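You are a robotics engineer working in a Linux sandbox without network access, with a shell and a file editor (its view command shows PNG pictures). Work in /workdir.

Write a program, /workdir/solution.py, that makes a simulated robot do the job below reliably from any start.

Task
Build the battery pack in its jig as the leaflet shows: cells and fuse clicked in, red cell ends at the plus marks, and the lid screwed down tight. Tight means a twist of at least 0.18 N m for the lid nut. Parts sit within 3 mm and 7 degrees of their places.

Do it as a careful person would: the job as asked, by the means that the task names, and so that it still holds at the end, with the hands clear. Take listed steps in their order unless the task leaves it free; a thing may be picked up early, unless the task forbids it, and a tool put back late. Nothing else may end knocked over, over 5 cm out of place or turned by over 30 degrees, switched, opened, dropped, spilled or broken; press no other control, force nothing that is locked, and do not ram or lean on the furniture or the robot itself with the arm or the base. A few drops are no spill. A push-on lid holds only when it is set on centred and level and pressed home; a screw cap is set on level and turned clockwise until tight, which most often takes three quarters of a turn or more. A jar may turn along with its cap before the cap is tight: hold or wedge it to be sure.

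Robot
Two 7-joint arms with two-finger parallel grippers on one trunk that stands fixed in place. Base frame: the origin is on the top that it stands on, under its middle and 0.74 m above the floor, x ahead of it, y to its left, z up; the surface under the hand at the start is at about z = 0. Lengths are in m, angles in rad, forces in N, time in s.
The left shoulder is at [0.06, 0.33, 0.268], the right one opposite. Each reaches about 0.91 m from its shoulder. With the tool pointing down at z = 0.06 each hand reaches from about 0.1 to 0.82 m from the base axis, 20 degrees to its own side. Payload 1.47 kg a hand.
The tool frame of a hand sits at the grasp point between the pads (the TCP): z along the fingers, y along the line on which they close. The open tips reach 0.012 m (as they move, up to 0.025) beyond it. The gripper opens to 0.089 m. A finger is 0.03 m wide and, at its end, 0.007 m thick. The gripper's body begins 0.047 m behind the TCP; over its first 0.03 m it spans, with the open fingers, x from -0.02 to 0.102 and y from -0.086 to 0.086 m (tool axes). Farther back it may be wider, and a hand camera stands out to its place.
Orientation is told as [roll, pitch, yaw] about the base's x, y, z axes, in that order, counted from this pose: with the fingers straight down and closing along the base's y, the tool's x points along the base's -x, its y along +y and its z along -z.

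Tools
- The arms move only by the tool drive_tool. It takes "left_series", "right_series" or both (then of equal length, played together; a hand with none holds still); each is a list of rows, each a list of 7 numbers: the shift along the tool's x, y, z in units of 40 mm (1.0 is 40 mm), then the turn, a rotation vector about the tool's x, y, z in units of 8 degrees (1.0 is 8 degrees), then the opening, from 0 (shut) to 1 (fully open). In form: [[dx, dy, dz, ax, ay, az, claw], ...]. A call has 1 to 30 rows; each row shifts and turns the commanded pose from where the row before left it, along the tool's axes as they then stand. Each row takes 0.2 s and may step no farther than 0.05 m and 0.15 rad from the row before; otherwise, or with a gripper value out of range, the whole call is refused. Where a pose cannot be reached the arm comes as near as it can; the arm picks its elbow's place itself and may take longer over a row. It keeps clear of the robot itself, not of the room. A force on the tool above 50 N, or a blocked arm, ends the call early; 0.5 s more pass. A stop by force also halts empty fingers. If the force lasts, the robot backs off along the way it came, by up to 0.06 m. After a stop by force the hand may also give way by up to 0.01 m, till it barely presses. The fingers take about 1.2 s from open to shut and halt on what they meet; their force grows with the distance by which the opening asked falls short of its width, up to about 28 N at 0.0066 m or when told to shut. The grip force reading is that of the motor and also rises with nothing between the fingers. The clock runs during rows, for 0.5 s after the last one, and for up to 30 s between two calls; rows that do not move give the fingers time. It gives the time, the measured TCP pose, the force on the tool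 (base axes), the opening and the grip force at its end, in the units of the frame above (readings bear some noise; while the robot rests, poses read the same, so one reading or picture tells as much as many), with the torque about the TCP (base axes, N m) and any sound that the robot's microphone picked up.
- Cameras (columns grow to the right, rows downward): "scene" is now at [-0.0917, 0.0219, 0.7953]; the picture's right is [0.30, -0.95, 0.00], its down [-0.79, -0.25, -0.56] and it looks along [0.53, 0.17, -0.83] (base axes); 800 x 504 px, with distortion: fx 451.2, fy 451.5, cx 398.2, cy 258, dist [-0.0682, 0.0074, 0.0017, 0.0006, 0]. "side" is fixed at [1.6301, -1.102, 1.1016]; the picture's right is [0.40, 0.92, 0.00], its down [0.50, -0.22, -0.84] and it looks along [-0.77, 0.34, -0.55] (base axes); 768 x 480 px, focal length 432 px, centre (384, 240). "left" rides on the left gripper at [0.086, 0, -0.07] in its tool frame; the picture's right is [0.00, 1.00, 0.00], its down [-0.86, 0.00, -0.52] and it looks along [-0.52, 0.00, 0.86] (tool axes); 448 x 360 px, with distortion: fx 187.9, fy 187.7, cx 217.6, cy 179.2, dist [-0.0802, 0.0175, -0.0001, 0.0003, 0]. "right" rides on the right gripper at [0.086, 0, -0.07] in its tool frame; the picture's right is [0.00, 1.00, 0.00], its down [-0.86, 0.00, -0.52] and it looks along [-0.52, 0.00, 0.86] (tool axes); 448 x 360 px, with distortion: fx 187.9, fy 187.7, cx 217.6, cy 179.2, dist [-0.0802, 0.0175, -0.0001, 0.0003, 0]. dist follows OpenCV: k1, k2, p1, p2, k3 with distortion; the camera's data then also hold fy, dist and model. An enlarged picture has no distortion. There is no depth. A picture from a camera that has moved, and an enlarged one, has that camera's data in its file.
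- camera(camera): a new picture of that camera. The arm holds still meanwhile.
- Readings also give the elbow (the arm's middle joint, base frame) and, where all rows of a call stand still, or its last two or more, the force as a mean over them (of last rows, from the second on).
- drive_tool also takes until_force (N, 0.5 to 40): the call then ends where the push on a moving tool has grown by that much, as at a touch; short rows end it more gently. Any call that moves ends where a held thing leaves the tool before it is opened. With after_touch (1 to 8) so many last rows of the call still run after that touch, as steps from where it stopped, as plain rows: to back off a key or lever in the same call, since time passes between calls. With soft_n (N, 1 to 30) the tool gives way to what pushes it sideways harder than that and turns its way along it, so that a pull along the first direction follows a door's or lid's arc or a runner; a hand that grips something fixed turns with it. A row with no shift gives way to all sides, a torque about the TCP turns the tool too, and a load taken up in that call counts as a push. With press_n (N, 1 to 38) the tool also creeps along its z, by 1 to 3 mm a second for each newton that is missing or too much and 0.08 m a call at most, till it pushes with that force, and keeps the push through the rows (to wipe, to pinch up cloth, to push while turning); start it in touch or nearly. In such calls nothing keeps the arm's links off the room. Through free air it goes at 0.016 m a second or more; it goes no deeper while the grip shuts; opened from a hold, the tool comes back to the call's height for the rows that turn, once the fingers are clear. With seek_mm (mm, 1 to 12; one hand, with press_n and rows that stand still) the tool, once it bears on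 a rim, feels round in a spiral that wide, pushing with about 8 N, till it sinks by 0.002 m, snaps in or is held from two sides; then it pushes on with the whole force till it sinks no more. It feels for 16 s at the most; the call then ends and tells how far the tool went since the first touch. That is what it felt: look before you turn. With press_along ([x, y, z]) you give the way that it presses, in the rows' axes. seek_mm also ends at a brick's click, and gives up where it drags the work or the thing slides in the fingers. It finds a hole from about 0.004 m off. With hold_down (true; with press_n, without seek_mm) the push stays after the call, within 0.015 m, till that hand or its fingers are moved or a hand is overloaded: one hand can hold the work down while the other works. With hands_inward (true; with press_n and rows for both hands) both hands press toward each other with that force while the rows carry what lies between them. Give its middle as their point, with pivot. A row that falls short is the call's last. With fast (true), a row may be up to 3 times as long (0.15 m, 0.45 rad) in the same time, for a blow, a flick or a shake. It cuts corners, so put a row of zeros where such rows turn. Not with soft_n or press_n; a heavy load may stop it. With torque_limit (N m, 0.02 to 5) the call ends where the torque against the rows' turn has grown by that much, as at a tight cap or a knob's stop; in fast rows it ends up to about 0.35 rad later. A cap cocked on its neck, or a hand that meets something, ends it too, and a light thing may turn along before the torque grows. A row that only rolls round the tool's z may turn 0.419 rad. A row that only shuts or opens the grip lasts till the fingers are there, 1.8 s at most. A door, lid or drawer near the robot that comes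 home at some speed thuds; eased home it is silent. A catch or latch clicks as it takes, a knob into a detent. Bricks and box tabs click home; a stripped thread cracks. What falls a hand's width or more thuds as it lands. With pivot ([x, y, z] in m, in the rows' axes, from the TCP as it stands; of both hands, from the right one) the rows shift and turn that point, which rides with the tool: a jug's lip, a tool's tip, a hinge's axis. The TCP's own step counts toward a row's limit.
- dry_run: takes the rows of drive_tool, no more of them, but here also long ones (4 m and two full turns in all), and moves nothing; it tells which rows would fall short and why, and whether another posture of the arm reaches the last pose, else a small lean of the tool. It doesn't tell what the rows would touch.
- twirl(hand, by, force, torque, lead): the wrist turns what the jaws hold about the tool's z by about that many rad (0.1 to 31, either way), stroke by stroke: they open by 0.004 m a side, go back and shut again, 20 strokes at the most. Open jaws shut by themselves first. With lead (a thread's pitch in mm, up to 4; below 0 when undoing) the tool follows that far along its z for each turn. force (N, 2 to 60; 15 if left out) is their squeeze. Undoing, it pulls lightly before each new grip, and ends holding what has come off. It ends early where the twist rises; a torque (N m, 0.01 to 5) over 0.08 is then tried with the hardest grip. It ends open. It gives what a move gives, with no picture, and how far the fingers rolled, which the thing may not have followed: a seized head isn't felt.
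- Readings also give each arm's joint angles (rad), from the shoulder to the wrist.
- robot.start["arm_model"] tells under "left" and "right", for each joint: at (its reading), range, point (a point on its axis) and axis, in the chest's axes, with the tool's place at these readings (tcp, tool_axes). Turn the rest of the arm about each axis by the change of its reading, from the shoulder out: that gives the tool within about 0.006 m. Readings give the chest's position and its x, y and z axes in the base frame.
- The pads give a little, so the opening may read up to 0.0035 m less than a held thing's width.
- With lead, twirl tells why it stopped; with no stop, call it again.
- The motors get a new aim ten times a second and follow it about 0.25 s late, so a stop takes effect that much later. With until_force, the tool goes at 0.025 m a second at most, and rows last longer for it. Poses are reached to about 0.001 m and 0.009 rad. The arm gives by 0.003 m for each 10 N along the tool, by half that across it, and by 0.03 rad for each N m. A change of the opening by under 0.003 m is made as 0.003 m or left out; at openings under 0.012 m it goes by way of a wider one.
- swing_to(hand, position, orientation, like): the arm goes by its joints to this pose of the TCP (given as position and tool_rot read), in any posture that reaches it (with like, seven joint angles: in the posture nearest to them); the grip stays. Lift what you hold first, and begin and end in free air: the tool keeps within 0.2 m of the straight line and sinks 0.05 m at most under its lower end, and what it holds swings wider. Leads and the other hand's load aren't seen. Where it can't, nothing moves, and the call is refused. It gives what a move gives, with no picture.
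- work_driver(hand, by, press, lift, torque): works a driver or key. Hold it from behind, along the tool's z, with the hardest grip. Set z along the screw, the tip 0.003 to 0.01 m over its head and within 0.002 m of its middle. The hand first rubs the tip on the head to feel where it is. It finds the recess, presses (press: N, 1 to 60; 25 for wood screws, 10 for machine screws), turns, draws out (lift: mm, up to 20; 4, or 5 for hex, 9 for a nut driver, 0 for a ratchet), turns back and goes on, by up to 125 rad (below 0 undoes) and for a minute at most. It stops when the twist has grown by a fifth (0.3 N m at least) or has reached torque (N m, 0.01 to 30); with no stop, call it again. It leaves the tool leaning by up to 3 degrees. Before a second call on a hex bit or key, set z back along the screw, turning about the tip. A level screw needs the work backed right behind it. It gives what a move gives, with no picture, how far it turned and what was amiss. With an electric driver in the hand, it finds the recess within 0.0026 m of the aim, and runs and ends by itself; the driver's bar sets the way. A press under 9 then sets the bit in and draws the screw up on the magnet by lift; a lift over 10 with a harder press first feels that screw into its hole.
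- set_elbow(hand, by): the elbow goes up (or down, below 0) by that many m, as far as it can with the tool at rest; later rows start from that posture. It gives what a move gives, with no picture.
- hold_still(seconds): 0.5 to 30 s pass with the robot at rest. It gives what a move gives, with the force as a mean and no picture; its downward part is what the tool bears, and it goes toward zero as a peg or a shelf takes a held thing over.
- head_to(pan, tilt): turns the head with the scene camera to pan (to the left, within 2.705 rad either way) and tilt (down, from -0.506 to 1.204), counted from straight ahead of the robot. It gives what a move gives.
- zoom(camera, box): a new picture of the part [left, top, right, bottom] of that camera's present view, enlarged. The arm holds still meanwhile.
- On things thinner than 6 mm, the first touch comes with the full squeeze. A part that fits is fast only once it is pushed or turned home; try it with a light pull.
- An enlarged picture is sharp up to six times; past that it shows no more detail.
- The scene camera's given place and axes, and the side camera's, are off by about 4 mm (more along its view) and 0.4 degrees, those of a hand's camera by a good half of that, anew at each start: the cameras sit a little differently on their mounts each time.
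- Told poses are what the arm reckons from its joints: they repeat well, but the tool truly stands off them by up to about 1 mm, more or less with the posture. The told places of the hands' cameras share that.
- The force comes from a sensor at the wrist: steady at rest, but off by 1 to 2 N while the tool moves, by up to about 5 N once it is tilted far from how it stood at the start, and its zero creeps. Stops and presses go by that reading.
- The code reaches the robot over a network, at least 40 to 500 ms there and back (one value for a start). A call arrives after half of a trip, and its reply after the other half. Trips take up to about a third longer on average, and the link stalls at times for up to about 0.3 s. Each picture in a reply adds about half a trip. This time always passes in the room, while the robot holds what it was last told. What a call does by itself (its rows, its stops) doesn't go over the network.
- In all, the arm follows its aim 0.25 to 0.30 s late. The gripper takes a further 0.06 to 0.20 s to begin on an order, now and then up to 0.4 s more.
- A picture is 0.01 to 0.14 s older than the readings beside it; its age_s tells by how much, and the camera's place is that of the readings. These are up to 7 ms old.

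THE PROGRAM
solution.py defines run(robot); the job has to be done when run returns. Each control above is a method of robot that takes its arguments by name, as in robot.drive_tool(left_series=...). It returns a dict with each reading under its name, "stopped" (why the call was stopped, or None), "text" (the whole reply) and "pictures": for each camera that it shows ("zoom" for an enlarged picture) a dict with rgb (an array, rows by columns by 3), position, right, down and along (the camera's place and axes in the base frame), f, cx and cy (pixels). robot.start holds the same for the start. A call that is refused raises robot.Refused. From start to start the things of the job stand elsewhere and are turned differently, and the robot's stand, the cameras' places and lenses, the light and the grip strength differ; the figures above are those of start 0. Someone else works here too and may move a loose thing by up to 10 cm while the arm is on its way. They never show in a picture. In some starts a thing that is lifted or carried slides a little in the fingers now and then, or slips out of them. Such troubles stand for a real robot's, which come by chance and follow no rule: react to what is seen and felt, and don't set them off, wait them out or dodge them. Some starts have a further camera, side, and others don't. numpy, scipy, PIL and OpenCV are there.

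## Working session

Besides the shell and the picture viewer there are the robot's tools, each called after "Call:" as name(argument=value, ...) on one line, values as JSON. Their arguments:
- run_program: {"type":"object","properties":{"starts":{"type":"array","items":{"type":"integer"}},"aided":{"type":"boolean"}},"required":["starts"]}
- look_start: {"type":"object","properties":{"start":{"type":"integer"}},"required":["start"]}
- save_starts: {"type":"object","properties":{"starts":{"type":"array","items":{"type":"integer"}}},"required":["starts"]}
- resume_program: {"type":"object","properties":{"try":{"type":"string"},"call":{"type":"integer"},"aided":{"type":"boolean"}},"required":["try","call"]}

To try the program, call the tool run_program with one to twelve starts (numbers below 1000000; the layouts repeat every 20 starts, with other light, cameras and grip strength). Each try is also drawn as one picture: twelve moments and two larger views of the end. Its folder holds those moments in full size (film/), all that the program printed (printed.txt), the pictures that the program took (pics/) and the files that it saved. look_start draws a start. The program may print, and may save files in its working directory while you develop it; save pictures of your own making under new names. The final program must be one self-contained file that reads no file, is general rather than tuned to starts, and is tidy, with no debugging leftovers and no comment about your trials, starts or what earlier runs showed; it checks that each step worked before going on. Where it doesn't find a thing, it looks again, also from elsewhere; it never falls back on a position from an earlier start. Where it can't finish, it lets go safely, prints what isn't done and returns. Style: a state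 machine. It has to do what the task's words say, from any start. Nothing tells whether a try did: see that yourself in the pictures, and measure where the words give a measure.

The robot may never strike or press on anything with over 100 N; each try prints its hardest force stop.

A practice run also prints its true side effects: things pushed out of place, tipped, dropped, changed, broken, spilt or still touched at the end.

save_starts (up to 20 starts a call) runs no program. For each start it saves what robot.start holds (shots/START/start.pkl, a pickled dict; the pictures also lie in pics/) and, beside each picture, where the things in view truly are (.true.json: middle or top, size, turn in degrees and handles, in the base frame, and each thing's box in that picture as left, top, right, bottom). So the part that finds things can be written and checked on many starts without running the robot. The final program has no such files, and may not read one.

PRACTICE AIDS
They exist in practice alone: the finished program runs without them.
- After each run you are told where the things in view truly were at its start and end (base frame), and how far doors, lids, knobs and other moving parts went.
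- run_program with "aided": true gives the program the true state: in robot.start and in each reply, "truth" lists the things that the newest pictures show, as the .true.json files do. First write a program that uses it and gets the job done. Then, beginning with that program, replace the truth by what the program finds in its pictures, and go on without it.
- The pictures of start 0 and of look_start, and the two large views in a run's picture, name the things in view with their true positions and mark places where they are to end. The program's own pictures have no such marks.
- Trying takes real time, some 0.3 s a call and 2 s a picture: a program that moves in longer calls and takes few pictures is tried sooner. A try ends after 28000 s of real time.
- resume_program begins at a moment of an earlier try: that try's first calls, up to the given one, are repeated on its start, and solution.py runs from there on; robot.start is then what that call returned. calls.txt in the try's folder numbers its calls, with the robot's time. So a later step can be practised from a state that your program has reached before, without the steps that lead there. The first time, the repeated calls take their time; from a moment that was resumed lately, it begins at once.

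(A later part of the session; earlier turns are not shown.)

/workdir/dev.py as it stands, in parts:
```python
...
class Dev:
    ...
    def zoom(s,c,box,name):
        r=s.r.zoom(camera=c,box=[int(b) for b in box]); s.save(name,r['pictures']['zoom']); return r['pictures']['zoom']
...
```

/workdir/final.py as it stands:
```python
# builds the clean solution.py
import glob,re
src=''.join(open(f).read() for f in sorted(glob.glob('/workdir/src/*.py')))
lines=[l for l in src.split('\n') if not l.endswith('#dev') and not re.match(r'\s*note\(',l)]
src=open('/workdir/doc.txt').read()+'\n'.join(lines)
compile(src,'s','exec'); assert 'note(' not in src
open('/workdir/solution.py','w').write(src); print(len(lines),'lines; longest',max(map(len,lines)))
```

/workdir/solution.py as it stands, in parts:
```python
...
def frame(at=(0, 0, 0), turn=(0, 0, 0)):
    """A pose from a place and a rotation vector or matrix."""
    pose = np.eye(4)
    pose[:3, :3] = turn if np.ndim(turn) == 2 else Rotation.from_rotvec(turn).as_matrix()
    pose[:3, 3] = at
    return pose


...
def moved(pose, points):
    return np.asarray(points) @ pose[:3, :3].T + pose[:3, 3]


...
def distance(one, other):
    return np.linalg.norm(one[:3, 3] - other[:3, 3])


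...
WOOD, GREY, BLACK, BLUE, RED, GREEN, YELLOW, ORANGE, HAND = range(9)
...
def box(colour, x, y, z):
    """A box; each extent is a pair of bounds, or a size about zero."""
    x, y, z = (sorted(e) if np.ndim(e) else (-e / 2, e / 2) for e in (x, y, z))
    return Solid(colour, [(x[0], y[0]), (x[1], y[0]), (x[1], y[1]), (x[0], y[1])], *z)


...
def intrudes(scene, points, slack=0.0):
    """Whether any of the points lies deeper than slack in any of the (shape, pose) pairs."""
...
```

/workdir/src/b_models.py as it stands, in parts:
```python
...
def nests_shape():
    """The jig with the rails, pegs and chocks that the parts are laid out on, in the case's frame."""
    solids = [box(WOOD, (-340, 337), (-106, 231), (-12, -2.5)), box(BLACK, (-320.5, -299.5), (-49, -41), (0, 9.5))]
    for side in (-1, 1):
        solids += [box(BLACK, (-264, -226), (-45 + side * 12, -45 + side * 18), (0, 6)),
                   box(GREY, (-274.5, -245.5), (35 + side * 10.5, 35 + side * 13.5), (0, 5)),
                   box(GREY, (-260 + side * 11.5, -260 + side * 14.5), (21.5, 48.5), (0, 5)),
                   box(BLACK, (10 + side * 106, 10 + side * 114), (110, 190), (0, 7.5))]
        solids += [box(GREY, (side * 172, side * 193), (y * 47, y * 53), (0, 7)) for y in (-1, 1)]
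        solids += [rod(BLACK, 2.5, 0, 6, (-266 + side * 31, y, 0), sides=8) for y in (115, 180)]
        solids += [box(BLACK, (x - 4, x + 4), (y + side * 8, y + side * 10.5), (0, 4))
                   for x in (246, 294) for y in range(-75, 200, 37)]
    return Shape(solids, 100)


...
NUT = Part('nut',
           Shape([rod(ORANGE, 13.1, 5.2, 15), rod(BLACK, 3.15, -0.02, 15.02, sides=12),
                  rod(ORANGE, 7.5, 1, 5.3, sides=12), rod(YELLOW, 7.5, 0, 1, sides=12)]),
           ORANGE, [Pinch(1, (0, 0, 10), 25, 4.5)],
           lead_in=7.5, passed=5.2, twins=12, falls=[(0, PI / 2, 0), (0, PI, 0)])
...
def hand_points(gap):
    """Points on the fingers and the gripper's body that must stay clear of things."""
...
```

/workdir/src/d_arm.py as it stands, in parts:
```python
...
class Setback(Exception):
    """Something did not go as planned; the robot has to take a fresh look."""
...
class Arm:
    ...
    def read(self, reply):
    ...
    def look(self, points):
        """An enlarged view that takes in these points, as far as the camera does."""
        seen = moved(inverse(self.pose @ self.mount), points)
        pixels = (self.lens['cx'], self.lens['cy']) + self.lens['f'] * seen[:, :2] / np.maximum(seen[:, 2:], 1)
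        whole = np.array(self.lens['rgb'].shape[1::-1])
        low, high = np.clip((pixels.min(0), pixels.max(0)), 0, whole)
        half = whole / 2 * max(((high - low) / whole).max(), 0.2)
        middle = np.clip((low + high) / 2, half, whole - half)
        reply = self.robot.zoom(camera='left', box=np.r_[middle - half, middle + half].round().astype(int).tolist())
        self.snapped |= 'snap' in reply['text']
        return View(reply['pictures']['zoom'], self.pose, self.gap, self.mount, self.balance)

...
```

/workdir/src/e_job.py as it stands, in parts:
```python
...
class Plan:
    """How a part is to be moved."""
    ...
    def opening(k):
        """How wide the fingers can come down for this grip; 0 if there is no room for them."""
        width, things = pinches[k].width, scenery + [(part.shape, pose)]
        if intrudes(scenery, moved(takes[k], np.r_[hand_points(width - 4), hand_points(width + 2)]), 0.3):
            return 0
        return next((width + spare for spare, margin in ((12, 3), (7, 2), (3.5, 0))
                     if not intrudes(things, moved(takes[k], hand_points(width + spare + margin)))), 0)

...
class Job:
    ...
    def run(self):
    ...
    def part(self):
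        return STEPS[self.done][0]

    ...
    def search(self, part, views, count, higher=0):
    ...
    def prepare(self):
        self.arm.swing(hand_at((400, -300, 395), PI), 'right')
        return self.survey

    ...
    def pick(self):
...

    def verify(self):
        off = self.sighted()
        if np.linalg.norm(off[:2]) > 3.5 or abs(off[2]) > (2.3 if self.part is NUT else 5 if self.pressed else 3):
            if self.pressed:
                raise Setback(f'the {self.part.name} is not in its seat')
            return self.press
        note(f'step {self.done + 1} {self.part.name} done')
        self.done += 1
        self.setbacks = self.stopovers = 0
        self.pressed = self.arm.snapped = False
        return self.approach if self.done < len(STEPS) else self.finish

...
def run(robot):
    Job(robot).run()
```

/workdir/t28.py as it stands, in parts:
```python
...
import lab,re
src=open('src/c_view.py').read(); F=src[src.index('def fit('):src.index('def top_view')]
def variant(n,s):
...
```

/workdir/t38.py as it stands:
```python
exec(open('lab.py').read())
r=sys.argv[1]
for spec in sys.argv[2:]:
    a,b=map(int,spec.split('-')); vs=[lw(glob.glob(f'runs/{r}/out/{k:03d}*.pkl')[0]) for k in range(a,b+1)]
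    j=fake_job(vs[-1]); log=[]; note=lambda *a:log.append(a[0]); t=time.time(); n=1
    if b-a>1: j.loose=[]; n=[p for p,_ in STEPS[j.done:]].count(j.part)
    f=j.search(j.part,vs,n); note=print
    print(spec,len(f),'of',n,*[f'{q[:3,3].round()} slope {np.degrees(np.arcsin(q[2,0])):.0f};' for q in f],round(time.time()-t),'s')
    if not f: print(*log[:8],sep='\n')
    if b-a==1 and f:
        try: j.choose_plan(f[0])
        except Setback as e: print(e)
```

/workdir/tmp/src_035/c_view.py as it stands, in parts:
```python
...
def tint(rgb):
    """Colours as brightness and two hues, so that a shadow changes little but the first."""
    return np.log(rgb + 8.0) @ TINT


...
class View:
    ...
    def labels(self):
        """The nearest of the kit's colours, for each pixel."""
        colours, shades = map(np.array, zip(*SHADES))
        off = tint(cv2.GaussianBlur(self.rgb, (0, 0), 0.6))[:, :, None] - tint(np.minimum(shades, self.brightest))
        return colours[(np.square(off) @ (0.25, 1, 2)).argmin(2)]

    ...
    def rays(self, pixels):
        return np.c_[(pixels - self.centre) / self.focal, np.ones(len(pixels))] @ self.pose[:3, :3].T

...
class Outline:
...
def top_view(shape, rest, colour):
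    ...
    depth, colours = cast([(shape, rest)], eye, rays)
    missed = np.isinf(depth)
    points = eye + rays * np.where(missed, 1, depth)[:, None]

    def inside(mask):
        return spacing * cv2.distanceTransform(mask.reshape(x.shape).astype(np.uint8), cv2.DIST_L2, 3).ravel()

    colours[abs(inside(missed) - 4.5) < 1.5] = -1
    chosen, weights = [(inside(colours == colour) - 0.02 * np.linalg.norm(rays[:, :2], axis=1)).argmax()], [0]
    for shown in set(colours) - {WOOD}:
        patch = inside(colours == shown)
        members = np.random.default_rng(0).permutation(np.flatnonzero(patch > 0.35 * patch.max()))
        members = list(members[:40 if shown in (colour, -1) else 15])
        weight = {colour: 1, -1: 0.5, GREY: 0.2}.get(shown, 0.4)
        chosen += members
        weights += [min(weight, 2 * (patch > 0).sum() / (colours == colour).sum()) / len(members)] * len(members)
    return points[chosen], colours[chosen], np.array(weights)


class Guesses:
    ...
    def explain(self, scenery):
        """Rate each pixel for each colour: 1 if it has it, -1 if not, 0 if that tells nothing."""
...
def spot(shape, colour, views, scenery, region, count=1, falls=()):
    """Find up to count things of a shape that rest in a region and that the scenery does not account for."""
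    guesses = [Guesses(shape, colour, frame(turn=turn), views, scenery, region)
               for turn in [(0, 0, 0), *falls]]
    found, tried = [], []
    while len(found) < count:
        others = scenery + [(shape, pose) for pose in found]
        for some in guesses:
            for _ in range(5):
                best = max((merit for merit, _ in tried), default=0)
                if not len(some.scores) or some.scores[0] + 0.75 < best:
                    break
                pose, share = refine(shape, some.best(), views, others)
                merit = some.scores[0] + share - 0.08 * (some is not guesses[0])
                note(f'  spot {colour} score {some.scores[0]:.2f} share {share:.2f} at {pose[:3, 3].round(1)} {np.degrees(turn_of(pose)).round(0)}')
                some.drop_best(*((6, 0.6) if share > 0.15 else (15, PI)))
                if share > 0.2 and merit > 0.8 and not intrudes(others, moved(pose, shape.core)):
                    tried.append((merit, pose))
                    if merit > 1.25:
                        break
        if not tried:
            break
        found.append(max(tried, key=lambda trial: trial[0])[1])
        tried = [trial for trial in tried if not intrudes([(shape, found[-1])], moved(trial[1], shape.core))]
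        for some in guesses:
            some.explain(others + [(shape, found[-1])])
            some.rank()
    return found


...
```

```bash
cd /workdir && python3 final.py && awk 'length>110{print FILENAME": "FNR": "length}' solution.py; sed -n '/^def plans/,/^def on_handle/p;/^class Job/,/    def gauge/p' solution.py
```

```text
1413 lines; longest 116
solution.py: 222: 115
solution.py: 388: 114
solution.py: 533: 113
solution.py: 664: 111
solution.py: 859: 111
solution.py: 864: 116
solution.py: 958: 111
solution.py: 1204: 112
solution.py: 1384: 114
def plans(part, pose, targets, slant, scenery, level, fumbled):
    """The plans that keep the hand clear of the scenery and of the jig's level, best first.

    The hand may lean by slant at the target. Grips like a fumbled one come later, or not at all.
    """
    grips = grips_on(part, pose)
    if not grips or not targets:
        return
    takes, sources, pinches, flaws = map(np.array, zip(*grips))
    corners = {pinch: hand_points(pinch.width) for pinch in part.pinches}
    puts = np.array([target @ inverse(sources) @ takes for target in targets])
    costs = flaws + (wrist_roll(takes) ** 2 + wrist_roll(puts) ** 2) / 8 + 8 * abs(lean_off(takes))
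    costs += 8 * np.maximum(-lean_off(puts) - 0.4, 0)
    costs += np.where(tilt_of(puts) < slant, 2 * np.maximum(tilt_of(puts) - tilt_of(takes), 0), np.inf)
    repeats = sum((np.linalg.norm((takes - take)[:, :3, 3], axis=1) < 18)
                  & (abs(takes[:, :3, 1] @ take[:3, 1]) > 0.8) for take in fumbled)
    costs += np.where(repeats < 2, 1.5 * repeats, np.inf)
    for pinch in part.pinches:
        some = pinches == pinch
        room = np.minimum(lowest(takes[some], corners[pinch]) - min(level, lowest(pose, part.underside)),
                          lowest(puts[:, some], corners[pinch]) - level)
        costs[:, some] += np.where(room > 0, np.maximum(1 - room / 2, 0), np.inf)

    @cache
    def opening(k):
        """How wide the fingers can come down for this grip; 0 if there is no room for them."""
        width, things = pinches[k].width, scenery + [(part.shape, pose)]
        if intrudes(scenery, moved(takes[k], np.r_[hand_points(width - 4), hand_points(width + 2)]), 0.3):
            return 0
        return next((width + spare for spare, margin in ((12, 3), (7, 2), (3.5, 0))
                     if not intrudes(things, moved(takes[k], hand_points(width + spare + margin)))), 0)

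    for index in np.argsort(costs, axis=None)[:np.isfinite(costs).sum()]:
        which, k = np.unravel_index(index, costs.shape)
        if opening(k) and not intrudes(scenery, moved(puts[which, k], hand_points(pinches[k].width + 2)), 0.3):
            yield Plan(pinches[k], opening(k), sources[k], inverse(takes[k]) @ sources[k], targets[which])


def on_handle(part, pose, lid):
class Job:
    """A state machine: each state is a method that acts, checks and returns the next state."""

    def __init__(self, robot):
        self.robot, self.arm = robot, Arm(robot)
        self.done = 0            # how many of the steps are done
        self.setbacks = 0        # how many the present step has met
        self.upset = set()       # the kinds that have met one, and so may have toppled
        self.stopovers = 0       # how often its part was set down for a new grip
        self.tries = 0           # how often it has missed its seat since it was picked up
        self.pressed = False     # whether it was pressed from above since then
        self.case = None         # the case's pose
        self.loose = []          # (part, pose) of those that lie about
        self.present = []        # (shape, pose) of the present step's part, while it is not in the hand
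        self.nests = {}          # where each kind was first seen
        self.mirages = []        # (shape, pose) of sightings that a close look did not bear out
        self.fumbled = []        # the tool's poses at which it could not be taken
        self.plan = None

    def run(self):
        state = self.prepare
        while state:
            try:
                state = state()
            except (Setback, self.robot.Refused) as setback:
                print(f'step {self.done + 1}: {setback}')
                self.setbacks += 1
                self.upset.add(self.part)
                state = self.recover if self.setbacks <= PATIENCE else self.finish

    # What is known.

    @property
    def part(self):
        return STEPS[self.done][0]

    @property
    def seat(self):
        return self.case @ STEPS[self.done][1]

    @property
    def home(self):
        """The tool's pose when the held part is in its seat."""
        return self.seat @ inverse(self.plan.hold)

    def pack(self):
        return [(part.shape, self.case @ seat) for part, seat in STEPS[:self.done]]

    def scenery(self):
        loose = [(part.shape, pose) for part, pose in self.loose]
        return [(CASE, self.case), (NESTS, self.case)] + self.pack() + loose

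    def lid(self):
        """Where the lid is, if that is known."""
        return next((pose for shape, pose in self.scenery() if shape is LID.shape), None)

    def obstacles(self):
        """The scenery, and the lid's clear plate that the camera sees through."""
        return self.scenery() + ([] if self.lid() is None else [(LID_SKIRT, self.lid())])

    def in_seat(self, pose):
        """Whether the present part, at this pose, is in its seat or only short of being home."""
        off = inverse(self.seat) @ pose
        turned = abs(wrapped(heading(off) * self.part.twins)) / self.part.twins
        return (np.linalg.norm(off[:2, 3]) < 3.5 and abs(off[2, 3]) < self.part.passed + 1.5
                and off[2, 2] > 0.99 and (turned < 0.1 or self.part is NUT))

    # Moving about and looking.

    def over(self, tool):
        """The pose over this one at which the hand and its load clear everything."""
        top = max(moved(pose, shape.corners)[:, 2].max() for shape, pose in self.scenery() + self.present)
        points = hand_points(self.arm.opening)
        if self.arm.held:
            points = np.r_[points, moved(self.plan.hold, self.part.underside)]
        return raised(tool, top + 9 - lowest(tool, points))

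    def rise(self):
        clear = self.over(self.arm.pose)
        if clear[2, 3] > self.arm.pose[2, 3] + 3:
            self.arm.go(clear, 12)

    def travel(self, tool, leeway=15):
        """Go to the pose over this one, keeping over everything on the way."""
        self.rise()
        path = path_between(self.arm.pose, self.over(tool), 28)
        self.arm.follow([max(pose, self.over(pose), key=lambda one: one[2, 3]) for pose in path], leeway)

    def upright_grip(self, point):
        """The upright tool pose with the fingertips at this point of the seated part."""
        poses = [self.seat @ hand_at(point, yaw) for yaw in (0, PI)]
        return min(poses, key=lambda pose: abs(wrist_roll(pose)))

    def check_case(self, views, others, finest=0.5):
        """Measure the case afresh: the jig is loose, and the arm errs differently in each place."""
        case, share = fit(CASE, self.case, views, self.pack() + others,
                          (2, 2, 1, 1e-4, 1e-4, 0.004), (4, 2, 1, finest))
        if share < 0.2:
            raise Setback('the case is not where it was')
        self.case = case

    def search(self, part, views, count, higher=0):
        falls = part.falls if part in self.upset else ()
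        poses = spot(part.shape, part.colour, views, self.scenery() + self.mirages,
                     AROUND_CASE.placed(raised(self.case, higher)), count, falls)
        if part is CELL:
            return [frame(pose[:3, 3], heading(pose) * UP) @ frame(turn=(0, -np.arcsin(pose[2, 0]), 0))
                    for pose in poses]
        if part is MODULE or falls:
            return [likeliest(part.shape, pose, views, self.scenery(), falls) for pose in poses]
        return poses

    def sighted(self, height=0, doubt=1):
        """How far off its seat the part shows, when sought at this height over it; infinite if unseen."""
        part, views = self.part, [self.arm.look(around(self.seat, 60))]
        pose, share = fit(part.shape, raised(self.seat, height), views, self.scenery(),
                          (doubt, doubt, doubt, 0.01, 0.01, 0.02),
                          [reach for reach in (6, 3, 1.5, 0.7, 0.5) if reach <= 3 * doubt])
        if part.twins == 1 and likeness(part.shape, [pose, pose @ spun(PI)], views, self.scenery()).argmax():
            raise Setback(f'the {part.name} is the wrong way round')
        return (pose - self.seat)[:3, 3] if share > 0.3 else np.full(3, np.inf)

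    def choose_plan(self, pose):
        """Plan to take the part to its seat or, if no grip suits that, to a place for a new grip."""
        part = self.part
        nests = [nest @ spun(turn) for nest in self.nests.get(part, []) for turn in (0, PI * (part is CELL))
                 if distance(nest, pose) > 5 or pose[2, 2] < 0.9]
        nests = [nest for nest in nests if not intrudes(
            [(kind.shape, other) for kind, other in self.loose], moved(nest, part.shape.points * 1.2))]
        choices = [([self.seat], 0.45 if part is CELL else 1.2), (nests, 1.2)]
        if pose[2, 2] < 0.7 and self.lid() is not None:
            turned, lying = on_handle(part, pose, self.lid())
            choices += [(turned * bool(part is not FUSE or pose[2, 2] < -0.7), 1.2), (lying, 1.2)]
        for targets, slant in choices:
            feasible = plans(part, pose, targets, slant, self.obstacles(), self.case[2, 3], self.fumbled)
            for plan in itertools.islice(feasible, 0, 40, 1 + self.setbacks // 2):
                if self.arm.reaches(self.over(plan.take), plan.take, self.over(plan.put), plan.put):
                    self.plan, self.arm.opening = plan, plan.opening
                    return
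        self.fumbled = []
        raise Setback(f'there is no room to take the {part.name}')

    # The states.

    def prepare(self):
        self.arm.swing(hand_at((400, -300, 395), PI), 'right')
        return self.survey

    def survey(self):
        """Find the case and every part that is still to go in."""
        arm, views = self.arm, []
        y, z, tilt = LOOKOUTS[max(0, self.setbacks - 1) % len(LOOKOUTS)]
        arm.swing(hand_at((560, y, z), -PI / 2, tilt))
        arm.grip(FULL_GAP)
        if arm.mount is None:
            arm.meet_camera()
        for x in (700, 590, 480, 370, 260, 170):
            arm.go(hand_at((x, y, z), -PI / 2, tilt), leeway=100)
            views.append(arm.look(moved(arm.pose, [(0, 75, 0), (0, -75, 0), (100, 0, 15), (-25, 0, 5)])))
        if self.case is None:
            arm.calibrate(views)
        pack = Shape(CASE.solids + [solid.placed(seat) for part, seat in STEPS[:self.done]
                                    for solid in part.shape.solids], 3)
        cases = spot(pack, {CELL: RED, NUT: BLACK}.get(self.part, BLUE), views, [], TABLE)
        if cases:
            self.case = frame(cases[0][:3, 3], heading(cases[0]) * UP)
        elif self.case is None:
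            raise Setback('the case is not in sight')
        else:
            self.check_case(views, [], 1.2)
        known, self.loose = self.loose, []
        wanted = [part for part, _ in STEPS[self.done:]]
        for part in (CELL, BOARD, NUT, LID, MODULE, FUSE):
            if part in wanted:
                poses = self.search(part, views, wanted.count(part))
                unseen = [old for kind, old in known
                          if kind is part and all(distance(old, pose) > 12 for pose in poses)]
                self.loose += [(part, pose) for pose in (poses + unseen)[:wanted.count(part)]]
                self.nests[part] = self.nests.get(part) or [pose for pose in poses if pose[2, 2] > 0.99]
        return self.approach

    def approach(self):
        """Go to the part that lies nearest to the next seat and look at it from two sides."""
        arm, part = self.arm, self.part
        known = sorted((k for k, (kind, _) in enumerate(self.loose) if kind is part),
                       key=lambda k: distance(self.loose[k][1], self.seat))
        if not known:
            self.mirages = []
            raise Setback(f'no {part.name} is in sight')
        _, expected = self.loose.pop(known[self.setbacks // 4 % len(known)])
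        self.present = [(part.shape, expected)]
        try:
            self.choose_plan(expected)
            hover = self.plan.take
        except Setback:
            hover = None
        if hover is None or hover[2, 2] > -0.75:
            hover = hand_at(expected[:3, 3], bearing(expected) + PI, -0.17)
        arm.opening = max(arm.opening, 25)
        toward = np.sign(hover[:3, 1] @ (self.case[:3, 3] + (0, 80, 0) - hover[:3, 3]))
        views = []
        for station in (hover @ frame((0, 55 * toward, 0)), hover):
            self.travel(station, leeway=60)
            views.append(arm.look(around(expected, part.size + 25)))
        found = self.search(part, views, 1, max(0, lowest(expected, part.underside) - self.case[2, 3] - 26))
        if not found:
            self.mirages.append((part.shape, expected))
            raise Setback(f'the {part.name} is not where it was')
        if np.linalg.norm(np.subtract(*(moved(pose, part.shape.middle) for pose in (found[0], expected)))) > 15:
            self.loose.append((part, found[0]))
            return self.approach
        if self.in_seat(found[0]) and (arm.snapped or not self.pressed):
            return self.tighten if part is NUT else self.press
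        self.choose_plan(found[0])
        return self.pick

    def pick(self):
        arm, plan, name = self.arm, self.plan, self.part.name
        self.fumbled.append(plan.take)
        self.travel(plan.take)
        if arm.lower(plan.take, 18, 3, 5) > 3.5:
            raise Setback(f'the fingers met something over the {name}')
        arm.grip(0)
        if abs(arm.gap - plan.pinch.width) > 2.5:
            raise Setback(f'the fingers did not close on the {name}')
        plan.hold[[0, 2], 3] = (inverse(arm.pose) @ plan.source)[[0, 2], 3]
        arm.held, gripped = plan.pinch, arm.pose
        if not arm.comes_free():
            arm.let_go()
            self.pressed = False
            raise Setback(f'the {name} is stuck')
        arm.go(raised(gripped, 14), 4)
        self.tries, self.present, self.mirages, self.fumbled = 0, [], [], []
        self.pressed = arm.snapped = False
        return self.carry if np.allclose(plan.target, self.seat) else self.set_down

    def set_down(self):
        """Put the part where it can be taken with a better grip."""
        self.travel(self.plan.put)
        self.arm.lower(raised(self.plan.put, -2), 14, 1.2, 3.5)
        self.arm.let_go()
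        self.loose.append((self.part, self.plan.target))
        self.stopovers += 1
        if self.stopovers % 5 == 0:
            raise Setback(f'no grip on the {self.part.name} suits its seat')
        return self.approach

    def carry(self):
        self.travel(self.home)
        self.arm.feel(raised(self.home, self.part.lead_in + 5), 5, 7)
        return self.align

    def align(self):
        """Measure the held part and the case in one picture."""
        arm, part = self.arm, self.part
        held = arm.pose @ self.plan.hold
        view = arm.look(np.r_[around(self.seat, 60), moved(held, part.shape.corners)])
        pose, share = fit(part.shape, held, [view], self.scenery(),
                          (0.8, 0.2, 0.8, 0.003, 0.02, 0.003), (5, 3, 1.5, 0.7))
        if share < 0.45:
            slid = fit(part.shape, held, [view], self.scenery(),
                       (6, 0.3, 4, 0.003, 0.15, 0.003), (10, 6, 3, 1.5, 0.7))
            pose, share = slid if slid[1] > share + 0.2 else (pose, share)
        if share > 0.25:
            self.plan.hold = inverse(arm.pose) @ pose
        elif self.tries:
            raise Setback(f'the {part.name} sits badly in the fingers')
        if intrudes(self.scenery(), moved(self.home, hand_points(arm.gap + 1)), 1.2):
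            raise Setback(f'the {part.name} has slid too far in the fingers')
        self.check_case([view], [(part.shape, arm.pose @ self.plan.hold)])
        return self.gauge if part is CELL else self.insert

    def gauge(self):
```

```bash
cd /workdir && python3 - <<'E'
def rep(a,b):
    global s
    assert s.count(a)==1,(s.count(a),a); s=s.replace(a,b)
p='src/e_job.py'; s=open(p).read()
a=s.index("        self.done = 0 "); b=s.index("    def run(self):")
s=s[:a]+'''        self.done = 0            # how many of the steps are done
        self.case = None         # the case's pose
        self.loose = []          # (part, pose) of the parts that lie about
        self.nests = {}          # where each kind was first seen
        self.upset = set()       # the kinds that have met a setback, and so may have toppled
        self.mirages = []        # (shape, pose) of sightings that a close look did not bear out
        # About the present step's part:
        self.plan = None
        self.present = []        # its (shape, pose) while it is not in the hand
        self.setbacks = 0        # how many it has met
        self.detours = 0         # how often it had to be approached anew
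        self.fumbled = []        # the tool's poses at which it could not be taken
        self.tries = 0           # how often it has missed its seat since it was picked up
        self.pressed = False     # whether it was pressed from above since then

'''+s[b:]
rep('''    # The states.
''','''    def detour(self, pose):
        """Approach the part anew at this pose, but not for ever."""
        self.loose.append((self.part, pose))
        self.detours += 1
        if self.detours % 5 == 0:
            raise Setback(f'the {self.part.name} comes no nearer to its seat')
        return self.approach

    # The states.
''')
rep('''        if np.linalg.norm(np.subtract(*(moved(pose, part.shape.middle) for pose in (found[0], expected)))) > 15:
            self.loose.append((part, found[0]))
            return self.approach
''','''        middle = frame(part.shape.middle)
        if distance(found[0] @ middle, expected @ middle) > 15:
            return self.detour(found[0])
''')
rep('''        self.loose.append((self.part, self.plan.target))
        self.stopovers += 1
        if self.stopovers % 5 == 0:
            raise Setback(f'no grip on the {self.part.name} suits its seat')
        return self.approach
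''','''        return self.detour(self.plan.target)
''')
rep("self.setbacks = self.stopovers = 0","self.setbacks = self.detours = 0")
rep('''        if np.linalg.norm(off[:2]) > 3.5 or abs(off[2]) > (2.3 if self.part is NUT else 5 if self.pressed else 3):
''','''        slack = 2.3 if self.part is NUT else 5 if self.pressed else 3
        if np.linalg.norm(off[:2]) > 3.5 or abs(off[2]) > slack:
''')
rep('''        if opening(k) and not intrudes(scenery, moved(puts[which, k], hand_points(pinches[k].width + 2)), 0.3):
            yield Plan(pinches[k], opening(k),''','''        pinch = pinches[k]
        if opening(k) and not intrudes(scenery, moved(puts[which, k], hand_points(pinch.width + 2)), 0.3):
            yield Plan(pinch, opening(k),''')
rep('''    def search(self, part, views, count, higher=0):
''','''    def search(self, part, views, count, higher=0):
        """The poses of up to count parts of a kind; a cell's roll about its axis is left out."""
''')
rep('''    def verify(self):
''','''    def verify(self):
        """Look whether the part is down in its seat; only then is the step done."""
''')
rep('''    def pick(self):
''','''    def pick(self):
        """Take the part, and make sure that it is in the fingers and drags nothing along."""
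''')
rep('''    def prepare(self):
''','''    def prepare(self):
        """Put the right arm out of the way."""
''')
open(p,'w').write(s)
p='src/d_arm.py'; s=open(p).read()
rep('''        pixels = (self.lens['cx'], self.lens['cy']) + self.lens['f'] * seen[:, :2] / np.maximum(seen[:, 2:], 1)
''','''        lens = self.lens
        pixels = (lens['cx'], lens['cy']) + lens['f'] * seen[:, :2] / np.maximum(seen[:, 2:], 1)
''')
rep("whole = np.array(self.lens['rgb']","whole = np.array(lens['rgb']")
rep('''        reply = self.robot.zoom(camera='left', box=np.r_[middle - half, middle + half].round().astype(int).tolist())
''','''        window = np.r_[middle - half, middle + half].round().astype(int)
        reply = self.robot.zoom(camera='left', box=window.tolist())
''')
open(p,'w').write(s)
p='src/c_view.py'; s=open(p).read()
rep('''        off = tint(cv2.GaussianBlur(self.rgb, (0, 0), 0.6))[:, :, None] - tint(np.minimum(shades, self.brightest))
''','''        seen = tint(cv2.GaussianBlur(self.rgb, (0, 0), 0.6))
        off = seen[:, :, None] - tint(np.minimum(shades, self.brightest))
''')
rep('''    chosen, weights = [(inside(colours == colour) - 0.02 * np.linalg.norm(rays[:, :2], axis=1)).argmax()], [0]
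''','''    chosen = [(inside(colours == colour) - 0.02 * np.linalg.norm(rays[:, :2], axis=1)).argmax()]
    weights = [0]
''')
rep('''        weight = {colour: 1, -1: 0.5, GREY: 0.2}.get(shown, 0.4)
        chosen += members
        weights += [min(weight, 2 * (patch > 0).sum() / (colours == colour).sum()) / len(members)] * len(members)
''','''        weight = min({colour: 1, -1: 0.5, GREY: 0.2}.get(shown, 0.4),
                     2 * (patch > 0).sum() / (colours == colour).sum())
        chosen += members
        weights += [weight / len(members)] * len(members)
''')
rep('''        tried = [trial for trial in tried if not intrudes([(shape, found[-1])], moved(trial[1], shape.core))]
''','''        newest = [(shape, found[-1])]
        tried = [(merit, pose) for merit, pose in tried if not intrudes(newest, moved(pose, shape.core))]
''')
rep("some.explain(others + [(shape, found[-1])])","some.explain(others + newest)")
open(p,'w').write(s)
p='src/b_models.py'; s=open(p).read()
rep('''    solids = [box(WOOD, (-340, 337), (-106, 231), (-12, -2.5)), box(BLACK, (-320.5, -299.5), (-49, -41), (0, 9.5))]
''','''    solids = [box(WOOD, (-340, 337), (-106, 231), (-12, -2.5)),
              box(BLACK, (-320.5, -299.5), (-49, -41), (0, 9.5))]
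''')
open(p,'w').write(s)
for p in ('x_drop.py','lab.py'):
    s=open(p).read().replace('stopovers','detours'); open(p,'w').write(s)
E
python3 final.py && awk 'length>110{print FNR": "$0}' solution.py; python3 t38.py 040_start22 201-202 32-33; grep -n 'stopovers\|note\|#dev\|open(' solution.py; cp solution.py tmp/final_a.py
```

```text
1431 lines; longest 111
669:     """Of a pose and the other ways to rest there that look much like it, the one that suits the views best."""
201-202 1 of 1 [538. 250.  17.] slope -0; 1 s
  plan to [747. 186.  18.] pinch 3 open 77 hold [-12.    0.  -11.8] z [ 0.  0. -1.] [-0. -0. -1.]
32-33 1 of 1 [749. 186.  17.] slope -0; 1 s
  plan to [549. 150.  23.] pinch 0 open 25 hold [ 0.   0.  -6.8] z [-0. -0. -1.] [ 0. -0. -1.]
```

```bash
cd /workdir && ls && grep -n "likeliest" -A3 src/c_view.py | head -20 && awk 'length>110{print FILENAME": "FNR": "length}' solution.py; wc -l solution.py; cmp solution.py tmp/final_a.py && echo same
```

```text
__pycache__
build.py
collect.py
dev.py
doc.txt
final.py
geo.py
hook.py
lab.py
lg.sh
mech.py
mech2.py
mkres.py
mont.py
parts_dev.py
pics
rep.py
runs
shots
solution.py
src
src_old
start0
t1.py
t10.py
t11.py
t12.py
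t13.py
t14.py
t15.py
t16.py
t17.py
t18.py
t19.py
t2.py
t20.py
t21.py
t22.py
t23.py
t24.py
t25.py
t26.py
t27.py
t28.py
t29.py
t3.py
t30.py
t31.py
t32.py
t33.py
t34.py
t35.py
t36.py
t37.py
t38.py
t4.py
t5.py
t6.py
t7.py
t8.py
t9.py
tmp
x_drop.py
x_empty.py
x_ins.py
x_nests.py
x_resume.py
x_seek.py
x_torque.py
319:def likeliest(shape, pose, views, scenery, falls):
320-    """Of a pose and the other ways to rest there that look much like it, the one that suits the views best."""
321-    level = pose[:3, abs(pose[2, :2]).argmin()]
322-    place = frame(moved(pose, shape.middle), np.arctan2(level[1], level[0]) * UP)
solution.py: 669: 111
1438 solution.py
same
```

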